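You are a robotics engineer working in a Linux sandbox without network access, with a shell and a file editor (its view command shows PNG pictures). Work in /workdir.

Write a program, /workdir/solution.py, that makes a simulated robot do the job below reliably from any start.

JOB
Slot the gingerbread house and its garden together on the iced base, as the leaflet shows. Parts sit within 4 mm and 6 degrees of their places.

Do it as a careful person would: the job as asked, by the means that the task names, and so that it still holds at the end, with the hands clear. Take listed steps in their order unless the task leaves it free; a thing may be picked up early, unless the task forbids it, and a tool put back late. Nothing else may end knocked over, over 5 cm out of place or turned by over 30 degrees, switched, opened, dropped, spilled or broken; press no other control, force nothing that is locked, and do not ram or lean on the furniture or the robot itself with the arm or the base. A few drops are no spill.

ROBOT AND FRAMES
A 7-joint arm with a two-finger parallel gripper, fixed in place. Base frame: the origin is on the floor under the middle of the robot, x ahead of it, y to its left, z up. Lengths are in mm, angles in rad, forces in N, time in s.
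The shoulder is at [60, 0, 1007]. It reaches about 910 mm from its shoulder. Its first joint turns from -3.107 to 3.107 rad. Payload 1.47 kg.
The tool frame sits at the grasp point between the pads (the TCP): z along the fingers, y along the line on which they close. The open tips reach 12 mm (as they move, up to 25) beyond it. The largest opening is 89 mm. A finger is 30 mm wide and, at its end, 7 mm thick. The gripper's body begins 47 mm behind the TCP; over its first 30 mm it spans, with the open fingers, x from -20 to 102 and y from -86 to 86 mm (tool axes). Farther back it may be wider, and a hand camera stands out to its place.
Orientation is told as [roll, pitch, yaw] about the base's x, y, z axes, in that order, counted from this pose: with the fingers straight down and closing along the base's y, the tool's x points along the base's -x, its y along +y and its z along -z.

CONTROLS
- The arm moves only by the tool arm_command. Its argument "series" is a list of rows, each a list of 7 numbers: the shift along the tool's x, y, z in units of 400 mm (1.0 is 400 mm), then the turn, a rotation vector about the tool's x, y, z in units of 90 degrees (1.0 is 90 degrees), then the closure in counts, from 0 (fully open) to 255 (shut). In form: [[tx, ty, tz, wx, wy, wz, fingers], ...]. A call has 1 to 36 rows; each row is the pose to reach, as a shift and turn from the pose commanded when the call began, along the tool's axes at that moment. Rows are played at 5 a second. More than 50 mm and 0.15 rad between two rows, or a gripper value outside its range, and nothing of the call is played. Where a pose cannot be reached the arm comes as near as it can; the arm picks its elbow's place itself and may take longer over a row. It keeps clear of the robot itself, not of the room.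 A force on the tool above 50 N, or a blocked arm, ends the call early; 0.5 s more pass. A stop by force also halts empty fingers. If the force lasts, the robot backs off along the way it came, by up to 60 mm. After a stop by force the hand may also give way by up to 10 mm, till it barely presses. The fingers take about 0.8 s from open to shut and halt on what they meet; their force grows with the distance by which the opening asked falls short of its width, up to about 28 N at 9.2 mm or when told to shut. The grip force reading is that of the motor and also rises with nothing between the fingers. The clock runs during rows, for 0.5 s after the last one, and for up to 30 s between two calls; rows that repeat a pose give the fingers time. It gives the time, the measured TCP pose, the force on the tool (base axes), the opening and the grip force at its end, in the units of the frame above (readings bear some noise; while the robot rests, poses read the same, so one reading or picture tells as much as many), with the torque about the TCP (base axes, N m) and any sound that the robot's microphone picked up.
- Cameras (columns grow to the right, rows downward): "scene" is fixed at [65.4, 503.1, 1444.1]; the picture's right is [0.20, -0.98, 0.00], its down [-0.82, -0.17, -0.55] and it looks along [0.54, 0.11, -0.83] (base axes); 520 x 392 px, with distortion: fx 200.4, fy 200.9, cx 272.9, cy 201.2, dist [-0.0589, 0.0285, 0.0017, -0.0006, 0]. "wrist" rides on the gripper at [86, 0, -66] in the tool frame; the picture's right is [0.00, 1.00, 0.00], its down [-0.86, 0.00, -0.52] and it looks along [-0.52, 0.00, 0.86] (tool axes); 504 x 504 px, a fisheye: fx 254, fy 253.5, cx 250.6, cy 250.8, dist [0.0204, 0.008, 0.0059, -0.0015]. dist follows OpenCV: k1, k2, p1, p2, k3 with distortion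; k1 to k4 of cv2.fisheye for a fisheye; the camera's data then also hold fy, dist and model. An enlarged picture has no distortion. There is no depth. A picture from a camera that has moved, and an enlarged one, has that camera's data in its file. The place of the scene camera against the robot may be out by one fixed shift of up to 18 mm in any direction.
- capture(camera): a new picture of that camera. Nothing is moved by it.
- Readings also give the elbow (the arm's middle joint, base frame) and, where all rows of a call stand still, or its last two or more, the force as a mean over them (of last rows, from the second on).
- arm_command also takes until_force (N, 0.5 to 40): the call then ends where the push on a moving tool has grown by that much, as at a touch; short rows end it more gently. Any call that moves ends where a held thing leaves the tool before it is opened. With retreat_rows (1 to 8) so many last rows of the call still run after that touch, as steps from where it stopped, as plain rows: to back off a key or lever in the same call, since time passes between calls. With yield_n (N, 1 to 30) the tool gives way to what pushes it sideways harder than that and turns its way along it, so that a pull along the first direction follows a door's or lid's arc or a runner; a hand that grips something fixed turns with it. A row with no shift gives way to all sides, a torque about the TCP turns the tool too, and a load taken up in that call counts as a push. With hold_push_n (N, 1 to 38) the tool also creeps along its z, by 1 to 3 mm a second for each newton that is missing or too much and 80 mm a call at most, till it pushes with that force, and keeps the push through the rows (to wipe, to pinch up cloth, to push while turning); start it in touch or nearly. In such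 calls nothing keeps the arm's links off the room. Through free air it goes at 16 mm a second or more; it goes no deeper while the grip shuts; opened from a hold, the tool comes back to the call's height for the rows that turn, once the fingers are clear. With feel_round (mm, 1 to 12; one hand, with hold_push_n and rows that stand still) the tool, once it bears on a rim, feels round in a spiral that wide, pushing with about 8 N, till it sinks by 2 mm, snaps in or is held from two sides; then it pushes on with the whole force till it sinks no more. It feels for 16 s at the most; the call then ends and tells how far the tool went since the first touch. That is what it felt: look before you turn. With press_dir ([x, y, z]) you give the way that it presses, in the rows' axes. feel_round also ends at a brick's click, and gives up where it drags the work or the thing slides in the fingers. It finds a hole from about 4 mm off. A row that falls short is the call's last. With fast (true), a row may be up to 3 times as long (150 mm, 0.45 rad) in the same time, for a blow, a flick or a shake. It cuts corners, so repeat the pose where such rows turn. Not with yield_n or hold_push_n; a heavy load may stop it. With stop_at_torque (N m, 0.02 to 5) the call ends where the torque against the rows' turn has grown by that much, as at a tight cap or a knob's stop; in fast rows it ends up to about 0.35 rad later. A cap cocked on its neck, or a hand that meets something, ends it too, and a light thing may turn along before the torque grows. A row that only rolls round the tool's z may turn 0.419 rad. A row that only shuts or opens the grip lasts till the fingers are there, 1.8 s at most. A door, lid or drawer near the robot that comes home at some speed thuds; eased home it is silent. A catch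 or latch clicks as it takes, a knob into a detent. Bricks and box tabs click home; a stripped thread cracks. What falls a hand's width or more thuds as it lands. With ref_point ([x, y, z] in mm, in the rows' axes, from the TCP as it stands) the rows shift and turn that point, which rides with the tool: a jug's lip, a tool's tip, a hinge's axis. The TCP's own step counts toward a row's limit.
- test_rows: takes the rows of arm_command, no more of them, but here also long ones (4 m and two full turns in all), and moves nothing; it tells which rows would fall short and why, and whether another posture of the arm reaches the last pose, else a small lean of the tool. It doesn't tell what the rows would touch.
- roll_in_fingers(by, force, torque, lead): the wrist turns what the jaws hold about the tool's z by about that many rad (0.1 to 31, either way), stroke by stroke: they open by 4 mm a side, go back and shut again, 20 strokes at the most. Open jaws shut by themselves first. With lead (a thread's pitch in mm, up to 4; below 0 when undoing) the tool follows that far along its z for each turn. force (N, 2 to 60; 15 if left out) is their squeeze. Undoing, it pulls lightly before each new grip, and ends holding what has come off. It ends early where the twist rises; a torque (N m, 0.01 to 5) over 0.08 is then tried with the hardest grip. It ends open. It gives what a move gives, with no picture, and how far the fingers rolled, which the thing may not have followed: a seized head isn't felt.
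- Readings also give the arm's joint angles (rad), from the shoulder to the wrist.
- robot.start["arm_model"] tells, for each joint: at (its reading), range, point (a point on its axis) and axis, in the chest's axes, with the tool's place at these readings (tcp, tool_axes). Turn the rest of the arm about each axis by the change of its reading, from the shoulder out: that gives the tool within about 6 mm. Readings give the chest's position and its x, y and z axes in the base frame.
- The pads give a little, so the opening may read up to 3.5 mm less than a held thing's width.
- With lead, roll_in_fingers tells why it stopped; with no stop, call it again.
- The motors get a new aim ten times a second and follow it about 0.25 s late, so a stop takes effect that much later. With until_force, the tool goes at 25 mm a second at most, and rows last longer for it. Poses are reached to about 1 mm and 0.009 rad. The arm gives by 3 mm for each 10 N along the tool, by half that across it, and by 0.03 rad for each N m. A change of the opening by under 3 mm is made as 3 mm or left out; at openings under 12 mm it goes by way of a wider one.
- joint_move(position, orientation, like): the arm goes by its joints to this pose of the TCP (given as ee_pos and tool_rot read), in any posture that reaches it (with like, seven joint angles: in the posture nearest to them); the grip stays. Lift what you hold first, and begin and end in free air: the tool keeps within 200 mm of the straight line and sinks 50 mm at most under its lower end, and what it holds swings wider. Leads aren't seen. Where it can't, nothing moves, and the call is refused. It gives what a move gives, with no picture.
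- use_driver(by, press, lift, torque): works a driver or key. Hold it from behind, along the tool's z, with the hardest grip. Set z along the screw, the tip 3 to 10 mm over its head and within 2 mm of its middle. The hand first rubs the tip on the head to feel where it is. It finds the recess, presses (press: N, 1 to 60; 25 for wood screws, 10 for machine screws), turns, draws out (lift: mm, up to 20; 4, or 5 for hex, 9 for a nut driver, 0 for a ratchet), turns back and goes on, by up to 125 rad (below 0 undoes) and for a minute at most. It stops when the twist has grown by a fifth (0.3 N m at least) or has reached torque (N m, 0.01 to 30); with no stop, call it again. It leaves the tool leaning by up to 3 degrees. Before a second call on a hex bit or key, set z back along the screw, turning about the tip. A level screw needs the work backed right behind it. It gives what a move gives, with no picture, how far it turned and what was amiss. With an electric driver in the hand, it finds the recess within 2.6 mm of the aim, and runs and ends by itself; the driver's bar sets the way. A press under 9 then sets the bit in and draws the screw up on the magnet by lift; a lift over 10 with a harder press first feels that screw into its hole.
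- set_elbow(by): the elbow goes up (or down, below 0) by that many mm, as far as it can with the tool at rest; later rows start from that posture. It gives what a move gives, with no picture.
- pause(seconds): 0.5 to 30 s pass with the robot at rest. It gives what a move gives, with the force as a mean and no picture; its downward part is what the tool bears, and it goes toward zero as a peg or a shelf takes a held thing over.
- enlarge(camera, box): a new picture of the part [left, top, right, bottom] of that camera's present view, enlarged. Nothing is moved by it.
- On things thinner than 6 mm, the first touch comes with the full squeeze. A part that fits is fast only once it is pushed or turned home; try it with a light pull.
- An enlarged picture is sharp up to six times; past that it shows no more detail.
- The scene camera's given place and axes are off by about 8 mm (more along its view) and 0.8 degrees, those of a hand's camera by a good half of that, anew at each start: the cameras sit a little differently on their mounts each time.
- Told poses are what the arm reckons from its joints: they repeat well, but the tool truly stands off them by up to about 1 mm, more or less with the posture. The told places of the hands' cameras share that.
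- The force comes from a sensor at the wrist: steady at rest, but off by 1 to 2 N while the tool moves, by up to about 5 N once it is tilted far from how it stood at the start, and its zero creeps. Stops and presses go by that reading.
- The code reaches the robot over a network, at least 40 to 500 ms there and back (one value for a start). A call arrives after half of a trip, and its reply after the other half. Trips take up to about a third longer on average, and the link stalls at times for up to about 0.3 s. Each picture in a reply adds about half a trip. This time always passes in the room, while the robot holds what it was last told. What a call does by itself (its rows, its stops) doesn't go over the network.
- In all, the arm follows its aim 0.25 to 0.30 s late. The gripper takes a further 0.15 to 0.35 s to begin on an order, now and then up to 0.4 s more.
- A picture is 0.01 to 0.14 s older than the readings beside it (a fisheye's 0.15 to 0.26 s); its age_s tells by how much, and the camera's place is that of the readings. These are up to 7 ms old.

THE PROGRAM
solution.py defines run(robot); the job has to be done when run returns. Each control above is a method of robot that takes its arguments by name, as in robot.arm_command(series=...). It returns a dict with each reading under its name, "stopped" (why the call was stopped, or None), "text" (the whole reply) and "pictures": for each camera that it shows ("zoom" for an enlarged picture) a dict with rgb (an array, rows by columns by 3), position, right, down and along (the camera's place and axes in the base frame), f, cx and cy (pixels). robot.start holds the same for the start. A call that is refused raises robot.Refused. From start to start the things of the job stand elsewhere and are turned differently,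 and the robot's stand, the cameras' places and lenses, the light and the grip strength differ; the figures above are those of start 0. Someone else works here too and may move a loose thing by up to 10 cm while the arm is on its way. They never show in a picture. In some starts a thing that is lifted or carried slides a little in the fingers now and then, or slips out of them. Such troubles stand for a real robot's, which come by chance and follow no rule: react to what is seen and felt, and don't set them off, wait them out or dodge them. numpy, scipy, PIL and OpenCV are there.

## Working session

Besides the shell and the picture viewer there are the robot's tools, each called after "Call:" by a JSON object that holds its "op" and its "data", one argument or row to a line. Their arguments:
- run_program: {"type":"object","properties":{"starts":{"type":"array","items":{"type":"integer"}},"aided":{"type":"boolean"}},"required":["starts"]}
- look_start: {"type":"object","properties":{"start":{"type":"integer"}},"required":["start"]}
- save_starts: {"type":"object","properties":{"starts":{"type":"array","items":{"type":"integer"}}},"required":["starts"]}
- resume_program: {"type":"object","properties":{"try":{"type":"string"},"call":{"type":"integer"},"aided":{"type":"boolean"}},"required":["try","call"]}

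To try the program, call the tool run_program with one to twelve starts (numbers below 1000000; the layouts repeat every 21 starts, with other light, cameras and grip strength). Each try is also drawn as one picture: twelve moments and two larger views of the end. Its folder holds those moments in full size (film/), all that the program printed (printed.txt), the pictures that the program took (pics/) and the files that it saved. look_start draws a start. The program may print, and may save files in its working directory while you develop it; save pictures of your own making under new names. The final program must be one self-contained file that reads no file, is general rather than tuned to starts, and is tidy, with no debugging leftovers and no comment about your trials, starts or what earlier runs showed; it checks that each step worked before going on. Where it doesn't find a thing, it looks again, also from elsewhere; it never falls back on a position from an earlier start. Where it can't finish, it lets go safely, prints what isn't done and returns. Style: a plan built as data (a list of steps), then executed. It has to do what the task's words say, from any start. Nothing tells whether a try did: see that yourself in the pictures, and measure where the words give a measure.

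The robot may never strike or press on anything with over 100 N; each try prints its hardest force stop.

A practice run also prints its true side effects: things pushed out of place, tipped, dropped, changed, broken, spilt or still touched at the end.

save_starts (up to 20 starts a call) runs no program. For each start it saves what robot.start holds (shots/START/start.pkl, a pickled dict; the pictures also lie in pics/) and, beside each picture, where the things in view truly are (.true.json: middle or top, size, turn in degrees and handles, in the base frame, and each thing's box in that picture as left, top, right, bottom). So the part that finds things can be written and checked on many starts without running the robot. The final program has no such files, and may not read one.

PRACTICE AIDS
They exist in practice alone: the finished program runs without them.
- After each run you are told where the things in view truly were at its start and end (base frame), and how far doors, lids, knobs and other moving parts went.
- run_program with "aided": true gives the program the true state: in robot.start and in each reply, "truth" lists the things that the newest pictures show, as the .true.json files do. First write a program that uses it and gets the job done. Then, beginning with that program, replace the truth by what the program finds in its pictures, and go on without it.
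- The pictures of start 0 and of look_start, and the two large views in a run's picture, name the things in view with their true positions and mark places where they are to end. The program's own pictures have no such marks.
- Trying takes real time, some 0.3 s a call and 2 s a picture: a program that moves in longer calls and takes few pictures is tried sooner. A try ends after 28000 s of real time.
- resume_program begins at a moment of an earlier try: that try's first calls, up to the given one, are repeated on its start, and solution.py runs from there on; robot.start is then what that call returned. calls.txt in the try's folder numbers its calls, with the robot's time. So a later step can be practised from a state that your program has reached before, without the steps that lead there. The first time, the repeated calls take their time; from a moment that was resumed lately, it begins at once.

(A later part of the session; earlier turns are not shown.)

Call:
{"op": "run_program", "data": {
  "starts": [1,3,5,7],
  "aided": true
}}

```text
start 1: the program ran to its end; ended at 93 s after 45 calls; force stops 0; side effects: none; picture: runs/037_start1/film.png
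truly, at the start (base frame, mm): iced house base middle [456.0, 467.0, 750.0], turned -39.0 degrees; gingerbread side wall middle [180.0, 752.0, 780.0], turned -38.0 degrees; gingerbread gable middle [216.0, 800.0, 803.0], turned -38.0 degrees; dark tree half middle [116.0, 725.0, 782.0], turned -38.0 degrees; light tree half middle [222.0, 644.0, 787.0], turned -38.0 degrees; gingerbread fence middle [106.0, 657.0, 767.0], turned -38.0 degrees; gingerbread roof panel middle [639.0, 290.0, 772.0], turned -43.0 degrees; candy cane middle [546.0, 221.0, 782.0], turned -43.0 degrees; gingerbread side wall middle [284.0, 672.0, 780.0], turned -38.0 degrees; gingerbread gable middle [321.0, 719.0, 803.0], turned -38.0 degrees; dark tree half middle [168.0, 685.0, 782.0], turned -38.0 degrees; light tree half middle [274.0, 603.0, 787.0], turned -38.0 degrees; gingerbread fence middle [211.0, 577.0, 767.0], turned -38.0 degrees; gingerbread roof panel middle [733.0, 203.0, 772.0], turned -43.0 degrees; candy cane middle [590.0, 181.0, 782.0], turned -43.0 degrees; chocolate door middle [125.0, 573.0, 773.0], turned -38.0 degrees
truly, at the end (base frame, mm): iced house base middle [456.0, 467.0, 750.0], turned -39.0 degrees; gingerbread side wall middle [180.0, 752.0, 780.0], turned -38.0 degrees; gingerbread gable middle [216.0, 800.0, 803.0], turned -38.0 degrees; dark tree half middle [116.0, 725.0, 782.0], turned -38.0 degrees; light tree half middle [222.0, 644.0, 787.0], turned -38.0 degrees; gingerbread fence middle [106.0, 657.0, 767.0], turned -38.0 degrees; gingerbread roof panel middle [639.0, 290.0, 772.0], turned -43.0 degrees; candy cane middle [546.0, 221.0, 782.0], turned -43.0 degrees; gingerbread side wall middle [284.0, 671.0, 780.0], turned -37.0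 degrees; gingerbread gable middle [321.0, 719.0, 803.0], turned -38.0 degrees; dark tree half middle [168.0, 685.0, 782.0], turned -38.0 degrees; light tree half middle [274.0, 603.0, 787.0], turned -38.0 degrees; gingerbread fence middle [211.0, 577.0, 767.0], turned -38.0 degrees; gingerbread roof panel middle [733.0, 203.0, 772.0], turned -43.0 degrees; candy cane middle [590.0, 181.0, 782.0], turned -43.0 degrees; chocolate door middle [125.0, 573.0, 773.0], turned -38.0 degrees
Stopped: a pose is out of reach.
Not in place: left side wall, right side wall, door, back gable, front gable, snowman, left roof panel, right roof panel, chimney, left dark tree half, right dark tree half, left light tree half, right light tree half, left candy cane, right candy cane, left fence, right fence.

start 3: the program ran to its end; ended at 98 s after 44 calls; force stops 0; side effects: none; picture: runs/037_start3/film.png
truly, at the start (base frame, mm): iced house base middle [429.0, 365.0, 750.0], turned -51.0 degrees; gingerbread side wall middle [227.0, 728.0, 780.0], turned -42.0 degrees; gingerbread gable middle [267.0, 773.0, 803.0], turned -42.0 degrees; dark tree half middle [162.0, 706.0, 782.0], turned -42.0 degrees; light tree half middle [261.0, 617.0, 787.0], turned -42.0 degrees; gingerbread fence middle [147.0, 639.0, 767.0], turned -42.0 degrees; gingerbread roof panel middle [668.0, 253.0, 772.0], turned -43.0 degrees; candy cane middle [575.0, 185.0, 782.0], turned -43.0 degrees; gingerbread side wall middle [325.0, 640.0, 780.0], turned -42.0 degrees; gingerbread gable middle [365.0, 684.0, 803.0], turned -42.0 degrees; dark tree half middle [211.0, 662.0, 782.0], turned -42.0 degrees; light tree half middle [310.0, 573.0, 787.0], turned -42.0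 degrees; gingerbread fence middle [245.0, 551.0, 767.0], turned -42.0 degrees; gingerbread roof panel middle [762.0, 166.0, 772.0], turned -43.0 degrees; candy cane middle [619.0, 144.0, 782.0], turned -43.0 degrees; chocolate door middle [159.0, 554.0, 773.0], turned -42.0 degrees
truly, at the end (base frame, mm): iced house base middle [429.0, 365.0, 750.0], turned -51.0 degrees; gingerbread side wall middle [227.0, 728.0, 780.0], turned -42.0 degrees; gingerbread gable middle [267.0, 773.0, 803.0], turned -42.0 degrees; dark tree half middle [162.0, 706.0, 782.0], turned -42.0 degrees; light tree half middle [261.0, 617.0, 787.0], turned -42.0 degrees; gingerbread fence middle [147.0, 639.0, 767.0], turned -42.0 degrees; gingerbread roof panel middle [668.0, 253.0, 772.0], turned -43.0 degrees; candy cane middle [575.0, 185.0, 782.0], turned -43.0 degrees; gingerbread side wall middle [326.0, 640.0, 780.0], turned -42.0 degrees; gingerbread gable middle [365.0, 684.0, 803.0], turned -42.0 degrees; dark tree half middle [211.0, 662.0, 782.0], turned -42.0 degrees; light tree half middle [310.0, 573.0, 787.0], turned -42.0 degrees; gingerbread fence middle [245.0, 551.0, 767.0], turned -42.0 degrees; gingerbread roof panel middle [762.0, 166.0, 772.0], turned -43.0 degrees; candy cane middle [619.0, 144.0, 782.0], turned -43.0 degrees; chocolate door middle [159.0, 554.0, 773.0], turned -42.0 degrees
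Stopped: a pose is out of reach.
Not in place: left side wall, right side wall, door, back gable, front gable, snowman, left roof panel, right roof panel, chimney, left dark tree half, right dark tree half, left light tree half, right light tree half, left candy cane, right candy cane, left fence, right fence.

start 5: the program ran to its end; ended at 528 s after 270 calls; force stops 0; side effects: none; picture: runs/037_start5/film.png
truly, at the start (base frame, mm): iced house base middle [510.0, 115.0, 750.0], turned -90.0 degrees; gingerbread side wall middle [594.0, 493.0, 780.0], turned -100.0 degrees; gingerbread gable middle [653.0, 482.0, 803.0], turned -100.0 degrees; dark tree half middle [542.0, 538.0, 782.0], turned -101.0 degrees; light tree half middle [517.0, 406.0, 787.0], turned -100.0 degrees; gingerbread fence middle [476.0, 515.0, 767.0], turned -100.0 degrees; gingerbread roof panel middle [520.0, -117.0, 772.0], turned -89.0 degrees; candy cane middle [406.0, -98.0, 782.0], turned -89.0 degrees; gingerbread side wall middle [570.0, 364.0, 780.0], turned -100.0 degrees; gingerbread gable middle [629.0, 353.0, 803.0], turned -100.0 degrees; dark tree half middle [530.0, 473.0, 782.0], turned -100.0 degrees; light tree half middle [505.0, 341.0, 787.0], turned -100.0 degrees; gingerbread fence middle [452.0, 385.0, 767.0], turned -100.0 degrees; gingerbread roof panel middle [523.0, -245.0, 772.0], turned -89.0 degrees; candy cane middle [408.0, -158.0, 782.0], turned -89.0 degrees; chocolate door middle [410.0, 460.0, 773.0], turned -100.0 degrees
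truly, at the end (base frame, mm): iced house base middle [510.0, 115.0, 750.0], turned -90.0 degrees; gingerbread side wall middle [595.0, 493.0, 780.0], turned -100.0 degrees; gingerbread gable middle [654.0, 483.0, 803.0], turned -100.0 degrees; dark tree half middle [542.0, 538.0, 782.0], turned -100.0 degrees; light tree half middle [522.0, 134.0, 764.0], turned -90.0 degrees; gingerbread fence middle [477.0, 515.0, 767.0], turned -100.0 degrees; gingerbread roof panel middle [520.0, -117.0, 772.0], turned -89.0 degrees; candy cane middle [406.0, -98.0, 782.0], turned -89.0 degrees; gingerbread side wall middle [575.0, 362.0, 763.0], turned -100.0 degrees; gingerbread gable middle [636.0, 351.0, 803.0], turned -100.0 degrees; dark tree half middle [530.0, 473.0, 782.0], turned -100.0 degrees; light tree half middle [506.0, 341.0, 787.0], turned -100.0 degrees; gingerbread fence middle [453.0, 385.0, 767.0], turned -100.0 degrees; gingerbread roof panel middle [523.0, -245.0, 772.0], turned -89.0 degrees; candy cane middle [408.0, -158.0, 782.0], turned -89.0 degrees; chocolate door middle [411.0, 460.0, 773.0], turned -100.0 degrees
Not in place: left side wall, right side wall, door, back gable, front gable, snowman, left roof panel, right roof panel, chimney, left dark tree half, right dark tree half, left light tree half, right light tree half, left candy cane, right candy cane, left fence, right fence.

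start 7: the program ran to its end; ended at 66 s after 30 calls; force stops 0; side effects: none; picture: runs/037_start7/film.png
truly, at the start (base frame, mm): iced house base middle [448.0, 396.0, 750.0], turned -40.0 degrees; gingerbread side wall middle [159.0, 724.0, 780.0], turned -21.0 degrees; gingerbread gable middle [180.0, 780.0, 803.0], turned -21.0 degrees; dark tree half middle [106.0, 680.0, 782.0], turned -21.0 degrees; light tree half middle [232.0, 633.0, 787.0], turned -21.0 degrees; gingerbread fence middle [117.0, 612.0, 767.0], turned -21.0 degrees; gingerbread roof panel middle [694.0, 230.0, 772.0], turned -48.0 degrees; candy cane middle [595.0, 170.0, 782.0], turned -48.0 degrees; gingerbread side wall middle [283.0, 677.0, 780.0], turned -21.0 degrees; gingerbread gable middle [304.0, 734.0, 803.0], turned -21.0 degrees; dark tree half middle [168.0, 656.0, 782.0], turned -21.0 degrees; light tree half middle [293.0, 609.0, 787.0], turned -21.0 degrees; gingerbread fence middle [240.0, 565.0, 767.0], turned -21.0 degrees; gingerbread roof panel middle [780.0, 134.0, 772.0], turned -48.0 degrees; candy cane middle [635.0, 126.0, 782.0], turned -48.0 degrees; chocolate door middle [159.0, 537.0, 773.0], turned -21.0 degrees
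truly, at the end (base frame, mm): iced house base middle [448.0, 396.0, 750.0], turned -40.0 degrees; gingerbread side wall middle [159.0, 724.0, 780.0], turned -21.0 degrees; gingerbread gable middle [180.0, 780.0, 803.0], turned -21.0 degrees; dark tree half middle [106.0, 680.0, 782.0], turned -21.0 degrees; light tree half middle [232.0, 633.0, 787.0], turned -21.0 degrees; gingerbread fence middle [117.0, 612.0, 767.0], turned -21.0 degrees; gingerbread roof panel middle [694.0, 230.0, 772.0], turned -48.0 degrees; candy cane middle [595.0, 170.0, 782.0], turned -48.0 degrees; gingerbread side wall middle [283.0, 677.0, 780.0], turned -21.0 degrees; gingerbread gable middle [304.0, 734.0, 803.0], turned -21.0 degrees; dark tree half middle [168.0, 656.0, 782.0], turned -21.0 degrees; light tree half middle [293.0, 609.0, 787.0], turned -21.0 degrees; gingerbread fence middle [240.0, 565.0, 767.0], turned -21.0 degrees; gingerbread roof panel middle [780.0, 134.0, 772.0], turned -48.0 degrees; candy cane middle [635.0, 126.0, 782.0], turned -48.0 degrees; chocolate door middle [159.0, 537.0, 773.0], turned -21.0 degrees
Stopped: a pose is out of reach.
Not in place: left side wall, right side wall, door, back gable, front gable, snowman, left roof panel, right roof panel, chimney, left dark tree half, right dark tree half, left light tree half, right light tree half, left candy cane, right candy cane, left fence, right fence.
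```

```bash
cd /workdir; grep -E "PARAMS|RESULT|TROUBLE" runs/037_start*/dev.log | cut -c1-200; cat src/65_grips.py
```

```text
runs/037_start1/dev.log:  54.0 PARAMS 2 16 2.5
runs/037_start1/dev.log:  81.2 TROUBLE a pose is out of reach
runs/037_start3/dev.log:  59.6 PARAMS 4 0 2.5
runs/037_start3/dev.log:  85.7 TROUBLE a pose is out of reach
runs/037_start5/dev.log:  58.8 PARAMS 8 16 2.5
runs/037_start5/dev.log: 150.2 RESULT left side wall lean 0 (0, -14, 0) moved [  0.1 -13.3   0. ] 1.5
runs/037_start5/dev.log: 172.5 RESULT left side wall lean 0 (0, 14, 0) moved [-1.  12.5 -0. ] 0.0
runs/037_start5/dev.log: 195.6 RESULT left side wall lean 0 (25, 0, 0) moved [20.9 -0.5  0. ] 0.4
runs/037_start5/dev.log: 197.6 TROUBLE a pose is out of reach
runs/037_start5/dev.log: 198.5 TROUBLE a pose is out of reach
runs/037_start5/dev.log: 228.2 RESULT left side wall lean -30 (0, 14, 0) moved [-0.2  0.9 -0. ] 0.0
runs/037_start5/dev.log: 262.9 RESULT left side wall lean 0 (0, 0, 15) moved [0.2 0.2 0. ] 0.1
runs/037_start5/dev.log: 264.9 TROUBLE a pose is out of reach
runs/037_start5/dev.log: 348.8 RESULT left light tree half lean 0 (0, -14, 0) moved [-0.3 -0.5 -0. ] 0.6
runs/037_start5/dev.log: 374.9 RESULT left light tree half lean 0 (0, 14, 0) moved [-0.5 -0.5  0. ] 0.4
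runs/037_start5/dev.log: 405.2 RESULT left light tree half lean 0 (25, 0, 0) moved [ 2.6  0.  -0. ] -0.0
runs/037_start5/dev.log: 436.1 RESULT left light tree half lean 30 (-25, 0, 0) moved [-2.4  0.2  0. ] -0.0
runs/037_start5/dev.log: 457.9 RESULT left light tree half lean 30 (0, -14, 0) moved [ 0.4 -0.2  2.3] -0.3
runs/037_start5/dev.log: 479.9 RESULT left light tree half lean -30 (0, 14, 0) moved [-0.2 10.1  3.9] -0.7
runs/037_start5/dev.log: 502.4 RESULT left light tree half lean 0 (0, 0, 15) moved [  0.5 -10.   -6.2] 0.1
runs/037_start5/dev.log: 524.7 RESULT left light tree half lean 30 (0, 0, -15) moved [-0.5 -0.   2.8] 0.9
runs/037_start7/dev.log:  53.1 PARAMS 4 16 8
runs/037_start7/dev.log:  62.2 TROUBLE a pose is out of reach
# ---------------------------------------------------------------------------------------------
# Choosing a grip
# ---------------------------------------------------------------------------------------------

# A transfer: the tool's pose on the part, the part's width there, and the place to which it is to go.
Transfer = namedtuple("Transfer", "grip width place cost")

STANDOFF = 45.0
PAD = 15.0


def gap_for(width):
    """The opening with which the fingers pass a part of that width."""
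    return int(min(89, width + 10))


def grip_costs(shape, poses, pinch):
    """How poorly the pads hold a shape from each of the tool's poses: infinite where they can't."""
    cell, width = 1.5 if pinch.skims else 3, pinch.width
    pads = np.array(list(product(np.arange(cell / 2 - PAD, PAD, cell), (-0.5, 0.5), -np.arange(1.2, 38, cell))))
    points = pads * (1, width, 1) + Z * fingertip(width)
    touched = carry_many(poses, points)
    gaps = shape.distance(touched)
    touch = (gaps < 1.0) * (1 if pinch.skims else ramp(-pads[:, 2], -1, 12))
    area = cell ** 2 * np.minimum(touch[:, pads[:, 1] < 0].sum(1), touch[:, pads[:, 1] > 0].sum(1))
    share = touch / (touch.sum(1, keepdims=True) + 1e-9)
    lever = np.abs((share * touched[..., 0]).sum(1) - shape.points[:, 0].mean())
    part = carry_many(np.linalg.inv(poses), shape.points[::8])
    unfit = (hand(gap_for(width))[1].distance(part).min(1) < 1) | (gaps.min(1) < -0.6) | (area < 4 * cell)
    return (2 * np.log(900 / np.clip(area, 1, 900)) + lever / 20 + np.abs(share @ points[:, 0]) / 15
            + 1.5 * ramp(-part[..., 0].mean(1), 0, 15) + np.where(unfit, np.inf, 0))


def approaches(shape, pinch):
    """The tool's poses, in the part's frame, that make the pinch."""
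    point, axis, width = pinch[:3]
    if pinch.skims:
        frames = [pose(np.c_[np.cross(side * axis, down), side * axis, down], point + (shape.high[1] - 0.5 + more) * down)
                  for side in (1, -1) for down in (Y, -Y) for more in (0, 5)]
        leans = [shift(x) @ turn(Y, angle * DEG) @ shift(np.sign(angle) * PAD)
                 for angle in range(-65, 66, 5) if abs(angle) > 10 for x in (-2, 0, 2)]
        moves = leans + [shift(x) for x in (-10.5, -5, 0, 5, 10.5)]
    else:
        across = unit(np.cross(axis, -Z if abs(axis[2]) < 0.9 else X))
        frames = [pose(np.c_[side * across, side * axis, np.cross(across, axis)], point) for side in (1, -1)]
        bites = [(0, 12)] if width < 10 else list(product((-10, -5, 0, 5, 10), (2, 5, 8, 12, 16, 20)))
        moves = [turn(Y, angle * DEG) @ shift(-offset, 0, bite) for angle in range(0, 360, 10) for offset, bite in bites]
    return (np.array(frames)[:, None] @ np.array(moves) @ shift(z=-fingertip(width))).reshape(-1, 4, 4)


@lru_cache(maxsize=None)
def grips_of(kind):
    """Every way to hold a part: the tool's poses in the part's frame, the widths and the costs."""
    found = []
    for pinch in kind.pinches:
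        poses = approaches(kind.shape, pinch)
        costs = pinch.cost + grip_costs(kind.shape, poses, pinch)
        found.append([column[costs < np.inf] for column in (poses, np.full(len(poses), float(pinch.width)), costs)])
    return [np.concatenate(column) for column in zip(*found)]


def lean_of(poses):
    return np.arccos(np.clip(-poses[..., 2, 2], -1, 1))


def leaning(poses):
    """What it costs to lean the hand so."""
    return np.where(lean_of(poses) < 66 * DEG, (lean_of(poses) / (32 * DEG)) ** 2, np.inf)


def crowding(room):
    """What it costs to pass things with so little room."""
    return np.where(room < 1.5, np.inf, 3 * ramp(-room, -6, -1.5) ** 2)


def stubbing(poses, width, bodies, least):
    """Infinite where a fingertip would have less than that room as it closes on that width."""
    corners = np.array(list(product((-PAD, 0, PAD), (-1, 1), (0, -10))))
    tips = carry_many(poses, np.concatenate([corners * (1, opening / 2 + 4, 1) + Z * fingertip(opening)
                                             for opening in (width, gap_for(width))]))
    middle, stubbed = tips.mean((0, 1)), np.zeros(len(poses), bool)
    for body in bodies:
        if body.shape.distance(carry(inverse(body.pose), [middle]), 200)[0] < 200:
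            stubbed |= body.shape.distance(carry(inverse(body.pose), tips), 2).min(1) < least
    return np.where(stubbed, np.inf, 0)


def choose_transfer(kinematics, part, places, scenery, limit):
    """The best grip, under a limit of cost, that takes the part from where it is to one of the places, or None.

    At a part that lies loose the fingertips may all but touch the ground.
    """
    grips, widths, own_costs = grips_of(part.kind)
    others, alone = [body for body in scenery if body is not part], [Body("", part.shape, np.eye(4))]
    best = Transfer(None, None, None, limit)
    for place, width in product(places, np.unique(widths)):
        fingers = hand(gap_for(width))[1]
        ends, loose = (part.pose, place.goal()), (part.parent is None, place.parent is None)
        raised = (shift(z=25) @ part.pose, place.goal(level=place.entry + 10))
        eased = [shift(z=3 * lies) @ T for T, lies in zip(ends, loose)]
        quick = [lambda g: sum(leaning(T @ g) for T in ends),
                 lambda g: sum(np.maximum(kinematics.strain(T @ g), kinematics.strain(U @ g))
                               for T, U in zip(ends, raised))]
        quick += [lambda g, T=T, lies=lies: stubbing(T @ g, width, others, 0 if lies else 1.5)
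                  for T, lies in zip(ends, loose)]
        thorough = [lambda g: crowding(3 * clearance(fingers, g, alone, 2))]
        thorough += [lambda g, T=T: crowding(clearance(fingers, T @ g, others, 6)) for T in eased]
        thorough += [lambda g, T=T: kinematics.postures(T @ g)[1] - kinematics.strain(T @ g) for T in ends]
        thorough += [lambda g, T=T, back=back: crowding(2 * clearance(fingers, T @ g @ shift(z=-back), others, 3))
                     for T in ends for back in (STANDOFF / 2, STANDOFF)]
        costs = own_costs.copy()

        def sift(rest, checks):
            for check in checks:
                if len(rest):
                    costs[rest] += check(grips[rest])
                    rest = rest[costs[rest] < best.cost]
            return rest[np.argsort(costs[rest])]

        hopeful = sift(np.flatnonzero((widths == width) & (costs < best.cost)), quick)[:1500]
        for batch in np.array_split(hopeful, len(hopeful) // 25 + 1):
            for k in sift(batch[costs[batch] < best.cost], thorough)[:1]:
                best = Transfer(grips[k], width, place, costs[k])
    return best if best.place else None


class Planner:
    """Chooses where a part goes next: to its place or, where no grip suits both ends, somewhere on the way."""

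    EASY, AWKWARD, TIPS_APART = 3.0, 30.0, 16

    def __init__(self, scene):
        self.scene, self.base, self.kinematics = scene, scene.base, scene.mover.kinematics

    def best(self, part, places, limit=np.inf):
        return choose_transfer(self.kinematics, part, places, self.scene.bodies, limit)

    def best_from(self, T, part, places, limit=np.inf):
        """The best transfer if the part lay loose at another pose."""
        before = part.local, part.parent
        part.put(T)
        transfer = self.best(part, places, limit)
        part.local, part.parent = before
        return transfer

    def is_free(self, part, place):
        others = [other for other in self.scene.parts if other is not part and other in self.scene.bodies]
        return clearance(part.shape, place.goal(), others, 4)[0] > 3

    def own_places(self, part, turns=None):
        step, kind = part.step, part.kind
        return [Place(self.base.pose @ step.place @ T, self.base, step.entry, kind.window) for T in turns or kind.symmetries]

    def spare_places(self, part):
        """Where the part can stand to be gripped anew: in a spare slot, or turned round in its own hole."""
        if part.kind in (SNOWMEN, CANES):
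            angles = sorted([*range(-150, 0, 30), *range(30, 181, 30)], key=abs)
            places = self.own_places(part, [turn(Z, angle * DEG) for angle in angles])
        else:
            places = [Place(self.base.pose @ slot @ T, self.base, DEPTH, (4, 0.5), stood(part.shape, stance))
                      for slot, T, stance in product(SPARE_SLOTS, EITHER_WAY, part.kind.stances)]
        return [place for place in places if self.is_free(part, place)]

    def onward(self, part):
        """The transfer to the part's place, or the one to a spare place if the two legs cost less."""
        own = self.own_places(part)
        best = self.best(part, own)
        least = best.cost if best else np.inf
        for k, place in enumerate(self.spare_places(part) if part.parent is None else []):
            first = self.best(part, [place], least - self.EASY)
            if first:
                second = self.best_from(place.goal() @ part.kind.settles, part, own, least - first.cost)
                total = first.cost + (second.cost if second else self.AWKWARD + k)
                if total < least:
                    best, least = first, total
        return best

    def clearings(self, part):
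        """Points on the boards with room for the part, the roomiest first."""
        others = [body for body in self.scene.bodies if body is not part and isinstance(body, Part)]
        points = np.concatenate([carry(board.pose, [
            (x, y, 0) for x, y in product(*np.linspace(board.shape.low + 40, board.shape.high - 40, 9).T[:2])])
            for board in self.scene.boards.values()])
        room = np.min([body.shape.distance(carry(inverse(body.pose), points + 5 * Z), 20)
                       + ramp(np.linalg.norm(points - body.middle, axis=1) - body.shape.radius, 0, 100) * 100
                       for body in others], 0)
        score = room - 0.1 * np.linalg.norm(points - part.middle, axis=1) - 0.3 * np.abs(
            np.linalg.norm(points[:, :2] - self.kinematics.points[1, :2], axis=1) - 480)
        chosen = []
        for point in points[np.argsort(-score)]:
            if all(np.linalg.norm(point - other) > 70 for other in chosen):
                chosen.append(point)
        return chosen[:6]

    def aside(self, part):
        """A transfer that lays the part down somewhere clear, so that it can go on from there."""
        fallback = None
        for point, rest in product(self.clearings(part), part.kind.rests):
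            inward = bearing(-self.kinematics.outward(point))
            top = rest[:3, 0 if part.kind is WALLS else 2]
            for angle in (0, 30, -30, 60, -60, 90, -90, 180):
                place = Place(spot(*point, inward - bearing(top) + angle * DEG), None, 0, stance=stood(part.shape, rest))
                transfer = self.best(part, [place]) if self.is_free(part, place) else None
                if transfer and self.would_go_on(part, place.goal()):
                    return transfer
                fallback = fallback or transfer
        return fallback

    def would_go_on(self, part, T):
        return self.best_from(T, part, self.own_places(part) + self.spare_places(part)) is not None

    def slide(self, part):
        """How to slide a part that lies flat, under the fingertips, to where it can be gripped; or None."""
        if part.parent or part.level_side() is None or part.kind is SNOWMEN:
            return None
        middle, points = shift(*part.middle), carry(part.pose, part.shape.points)
        floor = points[:, 2].min()
        things = [body for body in self.scene.bodies if body is not part and around(body, 0)[:, 2].max() > floor + 3]
        shifts = np.r_[[(0, 0)], *(circle(radius, count=16) for radius in (12, 24, 40, 65, 100))]
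        moves = np.array([(x, y, degrees) for x, y in shifts for degrees in range(-45, 46, 15)])
        goals = np.array([middle @ spot(x, y, 0, degrees * DEG) @ inverse(middle) @ part.pose for x, y, degrees in moves])
        middles = carry_many(goals, part.shape.centre[None])[:, 0]
        under = (middles * (1, 1, 0) + (floor - 2) * Z)[:, None] + np.c_[circle(15, count=6), np.zeros(6)]
        borne = np.any([body.shape.distance(carry(inverse(body.pose), under), 9).max(1) < 4.5
                        for body in [self.scene.table, *self.scene.boards.values()]], 0)
        reach = np.linalg.norm(middles[:, :2] - self.kinematics.points[1, :2], axis=1)
        costs = (np.hypot(moves[:, 0], moves[:, 1]) / 10 + np.abs(moves[:, 2]) / 12 + 20 * ramp(reach, 620, 820)
                 - clearance(part.shape, goals, things, 20) + np.where(borne & moves.any(1), 0, np.inf))
        room, found = min(clearance(part.shape, part.pose, things, 1)[0], 1) - 0.8, []
        for k in np.argsort(costs)[:min(150, np.isfinite(costs).sum())]:
            way = np.array(steps_through([part.pose @ shift(*part.shape.centre), goals[k] @ shift(*part.shape.centre)],
                                         8, 0.1)) @ shift(*-part.shape.centre)
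            grip = self.press(part, way) if clearance(part.shape, way, things, 1).min() > room else None
            if grip is not None:
                found.append(Transfer(grip, self.TIPS_APART, Place(goals[k], None, 0), costs[k]))
                if self.would_go_on(part, goals[k]):
                    return found[-1]
                if len(found) == 12:
                    break
        return found[0] if found else None

    def press(self, part, way):
        """The tool's pose on a flat part, with the fingertips on it, from which it can follow a way; or None."""
        top = carry(part.pose, part.shape.points)[:, 2].max()
        spots = [part.middle + part.pose[:3, :3] @ (x, 0, z) for x, z in product((-30, -15, 0, 15, 30), repeat=2)]
        spots = [point for point in spots if np.array_equal(point, part.middle) or part.shape.distance(
            carry(inverse(part.pose), point + np.c_[circle(12, count=6), np.zeros(6)])).max() < 0]
        poses = np.array([shift(x, y, top) @ tool_turn(yaw * DEG) @ turn(Y, lean * DEG)
                          @ shift(np.sign(lean) * PAD, 0, -fingertip(self.TIPS_APART))
                          for x, y, _ in spots for yaw in range(0, 360, 15) for lean in (0, 20, -20, 40, -40)])
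        grips, others = inverse(part.pose) @ poses, [body for body in self.scene.bodies if body is not part]
        costs = leaning(poses) + np.linalg.norm(poses[:, :2, 3] - part.middle[:2], axis=1) / 30
        costs += np.maximum(self.kinematics.strain(shift(z=25) @ poses), self.kinematics.strain(way[-1] @ grips))
        for k in np.argsort(costs)[:min(200, np.isfinite(costs).sum())]:
            path = np.r_[[poses[k] @ shift(z=-STANDOFF), poses[k]], way[::-1] @ grips[k]]
            if all(clearance(hand(self.TIPS_APART)[1], T, others, 4)[0] > 3.5 for T in path):
                if self.kinematics.postures(path[1:3])[1].max() < 6:
                    return grips[k]
        return None
```

```bash
cd /workdir; cat src/70_scene.py
```

```text
# ---------------------------------------------------------------------------------------------
# Looking, and getting about
# ---------------------------------------------------------------------------------------------

class Eyes:
    """Takes the pictures."""

    def __init__(self, robot, arm):
        self.robot, self.arm, self.wide = robot, arm, robot.start["pictures"]
        self.told_mount = inverse(arm.pose) @ told_pose(self.wide["wrist"])
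        self.cameras = {"wrist": Camera(self.told_mount), "scene": Camera(np.eye(4))}
        for name, camera in self.cameras.items():
            camera.gains = grey_gains(self.wide[name]["rgb"])

    def view(self, name, picture):
        carrier = Frame(self.arm.pose if name == "wrist" else told_pose(picture))
        shape = hand(round(self.arm.opening))[name == "scene"]
        return View(picture, self.cameras[name], carrier, Body("hand", shape, self.arm.pose))

    def look(self, name, points=None):
        """A view from that camera, enlarged round the points where they are in sight."""
        wide = self.view(name, self.wide[name])
        places = np.zeros((0, 2)) if points is None else wide.project(points)
        places = places[wide.shows(places, 0)]
        if len(places):
            size = int(np.clip(np.ptp(places, axis=0).max(), 84, 300))
            corner = np.clip((places.min(0) + places.max(0) - size) / 2, 0, (wide.width - size, wide.height - size))
            left, top = corner.astype(int).tolist()
            picture = self.robot.enlarge(camera=name, box=[left, top, left + size, top + size])["pictures"]["zoom"]
        else:
            picture = self.robot.capture(camera=name)["pictures"][name]
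        if name == "wrist":
            self.arm.sighted(told_pose(picture) @ inverse(self.told_mount))
        return self.view(name, picture)


def around(body, margin):
    """The corners of a box round the body."""
    return carry(body.pose, list(product(*zip(body.shape.low - margin, body.shape.high + margin))))


def side_in_sight(part, lenses, bodies):
    """How much of a part's side, or of the snowman's face, can be seen from each of the lenses' places."""
    points = carry(part.pose, part.shape.points[::len(part.shape.points) // 24 + 1])
    sights = unit(lenses[:, None] - points)
    rays = points[:, None] + sights[:, :, None] * np.arange(5, 125, 5)[:, None]
    size, facing = part.shape.high - part.shape.low, sights @ part.pose[:3, :2]
    seen = -2 * facing[..., 1] if part.kind is SNOWMEN else np.abs(facing) @ unit(size[1::-1])
    for body in bodies:
        if body is not part and body.shape.distance(carry(inverse(body.pose), points), 90).min() < 90:
            seen *= body.shape.distance(carry(inverse(body.pose), rays), 1).min(-1) > 0
    return seen.mean(1)


class Mover:
    """Takes the hand, and what it holds, from place to place without touching anything."""

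    ROOM = 16.0
    LENS = np.array([86.0, 0.0, -66.0])
    UNSEEN = (Body("loose things", TABLE, shift(z=TABLE_HEIGHT + 52)),)

    def __init__(self, arm, bodies):
        self.arm, self.kinematics, self.bodies = arm, arm.kinematics, bodies

    def room(self, poses, cap=ROOM, also=()):
        arm, poses = self.arm, np.reshape(poses, (-1, 4, 4))
        others = [body for body in self.bodies if not body.rides_on(arm.tool)] + list(also)
        moving = [(hand(round(arm.opening))[1], np.eye(4))]
        moving += [(body.shape, inverse(arm.pose) @ body.pose) for body in self.bodies if body.rides_on(arm.tool)]
        return np.min([clearance(shape, poses @ T, others, cap) for shape, T in moving], 0)

    def passable(self, poses, room):
        steps = np.array(steps_through(poses, 12, 0.08))
        return self.kinematics.strain(steps).max() < np.inf and self.room(steps, room + 0.1).min() >= room

    def ways_out(self, T):
        """Poses in free air to which a straight move leads from the pose, with their distances."""
        room = min(6, self.room(T)[0]) - 1
        for lift, pull in product((0, 35, 70, 110, 160, 230), (0, 60, 140)):
            way = shift(*(lift * Z - pull * self.kinematics.outward(T[:3, 3]))) @ T
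            if self.kinematics.strain(way) < np.inf and self.room(way, also=self.UNSEEN)[0] >= self.ROOM:
                if lift + pull == 0 or self.kinematics.stretch(T) > 640 or self.passable([T, way], room):
                    yield lift + 1.5 * pull, way

    def route(self, goal):
        arm = self.arm
        (posture,), (awkward,) = self.kinematics.postures(goal)
        if awkward == np.inf:
            raise Trouble("a pose is out of reach")
        windings, (distance, angle) = arm.windings(goal, posture), apart(arm.pose, goal)
        if distance < 130 and angle < 0.5 and not windings:
            if self.passable([arm.pose, goal], min(6, *self.room([arm.pose, goal])) - 1.5):
                return [goal]
        pairs = product(self.ways_out(arm.pose), self.ways_out(goal))
        for (_, out), (_, back) in sorted(pairs, key=lambda pair: pair[0][0] + pair[1][0]):
            sweep = arm.sweep(out, back, windings)
            if self.passable(sweep, self.ROOM - 1):
                return sweep + [goal]
        raise Trouble("no way is free")

    def travel(self, goal):
        arm = self.arm
        for attempt in range(3):
            if attempt == 2 or (arm.is_tangled() and (attempt or apart(arm.pose, goal)[0] > 130)):
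                self.untangle()
            if self.kinematics.swivel(arm.joints) > 0.35:
                arm.raise_elbow()
            if arm.follow(self.route(goal)):
                return
            if arm.stopped:
                break
        raise Trouble("the arm didn't get through")

    def untangle(self):
        """Goes high up, and there by the joints into the usual posture."""
        arm = self.arm
        outward = self.kinematics.outward(arm.pose[:3, 3])
        high = self.kinematics.points[1] * (1, 1, 0) + 400 * outward + (TABLE_HEIGHT + 400) * Z
        ways = [way for _, way in sorted(self.ways_out(arm.pose), key=lambda way: way[0])]
        arm.follow(ways[:1] + [pose(arm.pose[:3, :3], high)])
        if arm.pose[2, 3] > TABLE_HEIGHT + 270:
            T = shift(*high) @ tool_turn(bearing(outward))
            arm.jump(T, self.kinematics.postures(T)[0][0])

    def vantages(self, point, distances, part=None):
        """Goes to one pose after another from which the hand camera sees the point, each from a new side.

        With a part, it prefers poses that show the part's side.
        """
        outward, used = bearing(self.kinematics.outward(point)), []
        leans = [(0, 0), (40, 0), (55, 0)] + [(25, towards) for towards in range(0, 360, 60)]
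        turns = np.array([tool_turn(outward + yaw * DEG, lean * DEG, outward + towards * DEG)
                          for yaw in range(-140, 141, 35) for lean, towards in leans])
        sights = unit([(-0.18, 0, 1)] + ([(-0.3, -0.8, 1), (-0.3, 0.8, 1)] if part else []))

        def angles(A, B):
            return np.arccos(np.clip((np.einsum("kij,ij->k", A[:, :3, :3], B[:3, :3]) - 1) / 2, -1, 1))

        for distance in distances:
            poses = np.concatenate([shift(*point) @ turns @ shift(*-self.LENS - distance * sight) for sight in sights])
            lenses = carry_many(poses, self.LENS[None])[:, 0]
            costs = self.kinematics.postures(poses)[1] + 0.5 * leaning(poses) + 0.3 * angles(poses, self.arm.pose)
            for T, lens in used:
                costs += 2 * ramp(-angles(poses, T), -1.6, 0) + 3 * ramp(unit(lenses - point) @ unit(lens - point), 0.8, 1)
            if part:
                costs -= 7 * side_in_sight(part, lenses, self.bodies)
            costs[self.room(poses, 30) < 30] = np.inf
            for k in np.argsort(costs)[:min(6, np.isfinite(costs).sum())]:
                try:
                    self.travel(poses[k])
                except Trouble:
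                    continue
                used.append((poses[k], lenses[k]))
                yield
                break

    def overview(self, heading, lean):
        """Goes high up, to look over the table in that direction."""
        shoulder = self.kinematics.points[1] * (1, 1, 0)
        T = shift(*shoulder) @ turn(Z, heading) @ shift(330 + 160 * lean, 0, TABLE_HEIGHT + 370) @ tool_turn(0, lean)
        if self.arm.pose[2, 3] < TABLE_HEIGHT + 340:
            with suppress(Trouble):
                return self.travel(T)
        if not self.arm.jump(T, self.kinematics.postures(T)[0][0]):
            self.travel(T)


# ---------------------------------------------------------------------------------------------
# Keeping track of where things are
# ---------------------------------------------------------------------------------------------

# Each board's shape, its marks while nothing has been taken from it, and those that last.
BOARDS = {"base": (BASE, BASE_MARKS, BASE_MARKS), "rack": (RACK, FULL_RACK_MARKS, RACK_MARKS),
          "tray": (TRAY, FULL_TRAY_MARKS, TRAY_MARKS)}
ON_TABLE = freedom((5, 5, 0.03), (0.03, 0.03, 1.5))
JUST_MEASURED = freedom((1.5, 1.5, 0.03), (0.03, 0.03, 0.4))
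UNDER_HAND = freedom((5, 5, 1), (0.15, 0.15, 1.5))
UPSETS = (np.eye(4), rocked(X, 11), rocked(X, -11), shift(z=DEPTH), rocked(Y, 7), rocked(Y, -7))


class Scene:
    """Finds the things on the table and measures them."""

    def __init__(self, eyes, mover):
        self.eyes, self.mover, self.bodies = eyes, mover, mover.bodies
        self.table = Body("table", TABLE, shift(z=TABLE_HEIGHT))
        self.boards = {name: Body(name, shape, np.eye(4)) for name, (shape, *_) in BOARDS.items()}
        self.base, self.leaflet = self.boards["base"], Body("leaflet", LEAFLET, np.eye(4))
        self.parts = [Part(step, step.stock, self.boards[step.board]) if step.board else Part(step, np.eye(4))
                      for step in PLAN]
        self.bodies.append(self.table)
        self.surveyed = False

    def load(self, board):
        return [board] + [part for part in self.parts if part.parent is board]

    def know(self, *bodies):
        self.bodies += [body for body in bodies if body not in self.bodies]

    def forget(self, body):
        self.bodies[:] = [other for other in self.bodies if other is not body]

    def fit(self, views, bodies, free, reach, priors=None):
        """A fit in which boards lie level on the table, and the fixed camera may be a little off."""
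        level = {board: spot(*board.position[:2], self.table.position[2] - board.shape.low[2], bearing(board.pose[:, 0]))
                 for board in self.boards.values() if board in free}
        fixed = self.eyes.cameras["scene"]
        if any(view.camera is fixed for view in views):
            free = {fixed: freedom(1.5, 0.02)} | free
        return Fit(views, bodies, free, self.bodies, reach, level | (priors or {}))

    def look_over(self, turns, lean=25):
        """Wide views of the table from high up, round the direction of the base."""
        heading, views = bearing(self.mover.kinematics.outward(self.base.position)), []
        for angle in turns:
            with suppress(Trouble):
                self.mover.overview(np.clip(heading + angle * DEG, -2, 2), lean * DEG)
            views.append(self.eyes.look("wrist"))
        return views

    def survey(self):
        """Finds the boards and the leaflet, and calibrates both cameras on them."""
        eyes, height = self.eyes, self.table.position[2]
        first = [eyes.view(name, picture) for name, picture in eyes.wide.items()]
        self.base.local = max((vote([view], BASE_MARKS, height) for view in first), key=lambda found: found[0])[1]
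        views = self.look_over((0,), 50) + self.look_over((40, 0, -40))
        for board in self.boards.values():
            self.guess_board(board, views)
            self.know(*self.load(board))
        self.leaflet.local = vote(views, LEAFLET_MARKS, height, 100, 6)[1]
        if clearance(LEAFLET, self.leaflet.pose, self.boards.values(), 5)[0] > -5:
            self.know(self.leaflet)
        for board in self.boards.values():
            self.find_board(board, self.calibrate if board is self.base else self.measure_board)
        self.calibrate_fixed_camera()
        self.surveyed = True
        return views

    def guess_board(self, board, views):
        _, at_first, lasting = BOARDS[board.name]
        pattern, near = (lasting, board.pose) if self.surveyed else (at_first, None)
        board.local = vote(views, pattern, self.table.position[2], near=near)[1] @ shift(z=BOARD)

    def find_board(self, board, measure):
        """Measures a board where it should be; if it isn't there, looks for it, farther round each time."""
        last = board.local
        for turns in ((), (0, 40, -40), (80, 20, -20, -80), (120, 60, -60, -120)):
            if turns:
                self.guess_board(board, self.look_over(turns))
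            if measure(board):
                return
            board.local = last
        raise Trouble(f"the {board.name} isn't to be seen")

    def calibrate(self, base):
        """Measures the base from several sides, and with it the hand camera's mount and colour cast."""
        camera, views, fit = self.eyes.cameras["wrist"], [], None
        for _ in self.mover.vantages(base.position, (320, 220, 220, 220)):
            views.append(self.eyes.look("wrist", around(base, 10)))
            if len(views) == 1:
                self.balance(views[0])
                if self.fit(views, [base], {base: freedom(10, (0.5, 0.5, 3))}, 14).support(base)[1] < 0.5:
                    return False
        if len(views) > 2:
            fit = self.fit(views, [base], {base: freedom(10, (0.05, 0.05, 3)), camera: freedom(5, 0.6)}, 10,
                           {camera: self.eyes.told_mount})
            self.table.local = shift(z=base.position[2] + BASE.low[2])
        return fit is not None and fit.support(base)[1] > 0.6

    def balance(self, view):
        """Sets a camera's gains so that the icing on the base is white."""
        cells = np.array(list(product(range(-120, 121, 4), range(-100, 101, 4), [0])))
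        places = view.project(carry(self.base.pose, cells))
        columns, rows = places[view.shows(places)].astype(int).T
        if len(rows) > 200:
            view.camera.gains = grey_gains(view.picture["rgb"][rows, columns])
            view.balance()

    def calibrate_fixed_camera(self):
        camera = self.eyes.cameras["scene"]
        views = [self.eyes.look("scene", around(board, 25)) for board in self.boards.values()]
        self.balance(views[0])
        for view in views:
            view.balance()
        seen, guessed = vote(views[:1], BASE_MARKS, self.table.position[2])
        offset = self.base.position - guessed[:3, 3] - BOARD * Z
        if seen > 0.5 and np.linalg.norm(offset) < 50:
            camera.local = shift(*(offset @ views[0].pose[:3, :3]))
        bodies = [body for board in self.boards.values() for body in self.load(board)]
        self.fit(views, bodies, {camera: freedom(15, 1)}, 14, {camera: np.eye(4)})

    def measure_board(self, board):
        """Measures a board and what stands on it from above. Tells whether it is there."""
        for _ in self.mover.vantages(carry(board.pose, board.shape.centre), (320, 260)):
            view = self.eyes.look("wrist", around(board, 20))
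            fit = self.fit([view], self.load(board), {board: freedom((10, 10, 1.5), (0.15, 0.15, 3))}, 16)
            found, shares = np.array([fit.support(body) for body in self.load(board)]).T
            if (found[0] > 80 and shares[0] > 0.65) or found.sum() > 0.5 * (found / (shares + 1e-9)).sum() + 20:
                return True
        return False

    def misfits(self, board):
        """The parts on a board that a look from above doesn't show as they should be."""
        for _ in self.mover.vantages(carry(board.pose, board.shape.centre), (300,)):
            fit = self.fit([self.eyes.look("wrist", around(board, 20))], self.load(board), {board: ON_TABLE}, 8)
            return [part for part in self.load(board)[1:] if fit.support(part)[1] < 0.5]
        return []

    def measure(self, part, closely):
        """Measures a part where it should be, or from afar its board. Tells whether it is there."""
        board = part.parent
        view = self.eyes.look("wrist", around(part, 90 if board and not closely else 30))
        if not board:
            part.put(part.pose, Frame(shift(*part.middle)))
            fit = self.fit([view], [part], {part.parent: ON_TABLE}, 6 if closely else 10)
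        elif closely:
            fit = self.fit([view], self.load(board), {part: part.kind.play, board: JUST_MEASURED}, 3.5)
        else:
            fit = self.fit([view], self.load(board), {board: ON_TABLE}, 10)
        found = fit.finds(part) or (board and not closely and fit.finds(board))
        if not found:
            fit.undo()
        part.put(part.pose, board)
        return found

    def measure_held(self, part, place, wary):
        """Measures how the part lies in the fingers, and the board under it. Tells whether the board is there.

        The hand camera judges heights poorly. So the part is taken to sit as deep in the fingers as it
        did, unless a wary look with both cameras shows plainly that it has slid.
        """
        board, goal, hold = place.parent, Body("", part.shape, place.goal()), part.parent
        near = [body for body in self.load(board)[1:] if np.linalg.norm(body.position - goal.position) < 110]
        view = self.eyes.look("wrist", np.r_[around(part, 8), around(goal, 20)])

        def fitted(views, slid, reach):
            free = {board: UNDER_HAND, hold: hold.play(slid)} | {body: freedom(0.5, 0.3) for body in near}
            fit = self.fit(views, [board, part] + near, free, reach, {hold: hold.likeliest()})
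            found = any(fit.finds(body) for body in [board] + near)
            fit.undo(near if found else free)
            return fit, found

        if wary and hold.flat:
            fit, _ = fitted([view, self.eyes.look("scene", around(goal, 70))], True, 8)
            slip = between(fit.before[hold], hold.local)
            if not (fit.finds(part) and (hold.felt or slip[2] < -4 or abs(slip[4]) > 2.3 * DEG)):
                hold.local = fit.before[hold]
        fit, found = fitted([view], False, 5)
        if part.kind is CANES and hold.flat:
            self.count_stripes(view, part, fit.before[hold])
        hold.measured |= found
        return found

    def count_stripes(self, view, cane, before):
        """Finds the tilt of a held cane. Its stripes look alike, so the fit starts from several."""
        hold, results = cane.parent, []
        start = before @ shift(y=between(before, hold.local)[1])
        for angle in (0, 3, -3, 6, -6):
            hold.local = start @ turn(Y, angle * DEG)
            fit = self.fit([view], [cane], {hold: freedom((1.5, 0.05, 0.02), (0.15, 3, 0.15))}, 2.5, {hold: start})
            results.append((fit.support(cane)[0] * (1 - 0.01 * abs(angle)), hold.local))
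        hold.local = max(results, key=lambda result: result[0])[1]

    def examine(self, part, from_here=False):
        """Tells whether a part is about where it should be, and measures it."""
        if part.kind is not SNOWMEN:
            return bool(self.look_round(part, from_here))
        for _ in range(3):
            views = self.look_round(part)
            if not views:
                return False
            before = part.pose
            if not self.find_nose(part, views):
                part.local = part.local @ turn(Z, 120 * DEG)
            if apart(before, part.pose)[1] < 25 * DEG:
                break
        return True

    def look_round(self, part, from_here=False):
        """Measures a part from two sides. Returns the views, if they show it."""
        points, board = around(part, 25), part.parent
        views = [self.eyes.look("wrist", points)] if from_here else []
        for _ in self.mover.vantages(points.mean(0), [200] * (2 - len(views)), part):
            views.append(self.eyes.look("wrist", points))
        free = {part: part.kind.misfit if board else freedom(3, 5)}
        if board:
            free |= {board: ON_TABLE} | {view.carrier: freedom(0.5, 0.12) for view in views}
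        believed, best, found = part.local, 0.0, {}
        for k, upset in enumerate(UPSETS):
            part.local = believed @ upset
            fit = self.fit(views, self.load(board) if board else [part], free, 6)
            share = fit.support(part)[1] - 0.15 * (k > 0)
            if fit.finds(part) and share > max(best, 0.4):
                best, found = share, {frame: frame.local for frame in free}
            fit.undo()
            if best > 0.65:
                break
        for frame, local in ({part: believed} | found).items():
            frame.local = local
        if found and not board:
            self.lay_level(part)
        return views if found else []

    def relief(self):
        """The height of the table, or of a board, in each cell of the map."""
        height = self.table.position[2]
        return np.max([np.where(board.shape.distance(carry(inverse(board.pose), plane(height + 4))) < 0,
                                board.position[2], height) for board in self.boards.values()], 0)

    def lay_level(self, part):
        """Takes a part that is seen all but at rest on the table or on a board to lie just so."""
        up, middle = part.level_side(), part.middle
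        if up is not None:
            T = stood(part.shape, turn(np.cross(up, Z), 1) @ pose(part.pose[:3, :3]))
            ground = [self.table] + list(self.boards.values())
            for floor in [body.position[2] for body in ground]:
                there = shift(*middle[:2], floor) @ T
                if abs(carry(there, part.shape.centre)[2] - middle[2]) < 3:
                    if abs(clearance(part.shape, there, ground, 1)[0]) < 0.5:
                        return part.put(there)

    def find(self, part, views=()):
        """Searches for a part that isn't where it should be. Tells whether it is found."""
        self.forget(part)
        tried = []
        for point in self.hunches(part, views):
            if sum(np.linalg.norm(point - other) < 30 for other in tried) < 2:
                tried.append(point)
                if self.identify(part, point):
                    return True
        return False

    def hunches(self, part, views):
        """Where to look for a part: wherever something stands out, and on the boards.

        With no views to start from, the part was seen before, and the search spreads from there.
        """
        height, last = self.table.position[2] + 28, None if views else part.middle[:2]
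        if not views:
            yield np.r_[last, height]
        for turns in ((0, 40, -40), (20, -20, -65, 65), (0, 45, 90, -45, -90)):
            points = list(self.oddities(views or self.look_over(turns), height)[:4])
            points += [np.r_[carry(board.pose, board.shape.centre)[:2], height] for board in self.boards.values()]
            yield from points if last is None else sorted(points, key=lambda point: np.linalg.norm(point[:2] - last))
            views = ()

    def oddities(self, views, height):
        """Points within reach where the views show something unknown on the table, the plainest first."""
        known, cells = [body for body in self.bodies if body is not self.table], plane(height)
        busy, seen = sum(corners_and_curves(view, view.cover(known + [view.hand], 4) | view.cover(
            [body for body in known if body is self.leaflet], 20), height) for view in views)
        reach = np.linalg.norm((cells - self.mover.kinematics.points[1])[..., :2], axis=-1)
        score = busy / (seen + 1) * (reach > 250) * (reach < 950)
        for body in known:
            if body.parent is None:
                margin = 28 if body is self.leaflet else 8
                score *= body.shape.distance(carry(inverse(body.pose), cells - 18 * Z), 30) > margin
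        peaks = (score == maximum_filter(score, 19)) & (score > 0.03)
        return cells[peaks][np.argsort(-score[peaks])]

    def identify(self, part, point):
        """Looks from several sides whether the part is near the point, and measures how it lies.

        Where something like it shows, but not how it lies, it looks again, at that thing's side.
        """
        views = []
        for count in (3, 2, 2):
            box, vantages = point + np.c_[rectangle(230, 230), np.zeros(4)], self.mover.vantages(
                point, [240] * count, part if views else None)
            views = views[-2:] + [self.eyes.look("wrist", box) for _ in vantages]
            likely, fits = self.recognise(part, point, views) if len(views) > 1 else (False, False)
            if fits:
                self.know(part)
                if part.kind is SNOWMEN:
                    self.find_nose(part, views)
                if self.examine(part):
                    return True
                self.forget(part)
            if not (likely or fits):
                return False
            point = part.middle
        return False

    def recognise(self, part, point, views):
        """Tells whether the views show something like the part, and whether its outline fits; if so, puts it there."""
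        known = [body for body in self.bodies if body is not self.table]
        ghost, middle = Body(part.name, part.shape, np.eye(4)), shift(*part.shape.centre)

        def tried(T):
            ghost.put(T, Frame(T @ middle))
            fit = Fit(views, [ghost], {ghost.parent: freedom(4, 6)}, self.bodies + [ghost], 4)
            found, share = fit.support(ghost)
            gap = clearance(part.shape, ghost.pose, self.bodies, 10)[0]
            adrift = max(ramp(gap, 2.5, 8), ramp(-gap, 2, 4))
            found *= all(np.mean(body.shape.distance(carry(inverse(body.pose) @ ghost.pose, part.shape.points)) < 1) < 0.6
                         for body in known if isinstance(body, Part))
            return found * share ** 2 * (1 - 0.8 * adrift), found > 30 and share > 0.55, ghost.pose

        def best(results):
            return max(results, key=lambda result: result[0])

        sheets = [Sheet(view, part.shape, point, known) for view in views]
        poses = np.array(likely_poses(sheets, part.kind, point, self.relief()) + [part.pose])
        agreement = sum(sheet.agreement(poses) for sheet in sheets)
        first = best(map(tried, poses))
        alike = first[2] @ part.kind.lookalikes
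        alike = alike[np.argsort(-sum(sheet.agreement(alike) for sheet in sheets))[:24]]
        _, fits, T = best([first, *map(tried, alike)])
        likely = agreement.max() > 0.3
        if fits or likely:
            part.put(T if fits else poses[agreement.argmax()])
        return likely, fits

    def find_nose(self, snowman, views):
        """Turns the snowman about his axis to where the views show his nose. Tells whether they do."""
        angles, nose = np.arange(0, 360, 1.5) * DEG, np.array([(0, -y, 38) for y in (12.2, 13.2, 14.2)])
        points = carry_many(snowman.pose @ np.array([turn(Z, angle) for angle in angles]), nose)
        score = np.zeros(len(angles))
        for view in views:
            depth, _ = view.trace(points[:, 1], [Body("", Shape(*SNOWMAN.solids[:-1]), snowman.pose)])
            clear = depth > np.linalg.norm(points[:, 1] - view.pose[:3, 3], axis=1)
            score += clear * likeness(ORANGE, view.sample(view.project(points))).mean(1)
        score = gaussian_filter1d(score, 2.5, mode="wrap")
        if score.max() > 0.25:
            snowman.local = snowman.local @ turn(Z, angles[score.argmax()])
        return score.max() > 0.25
```

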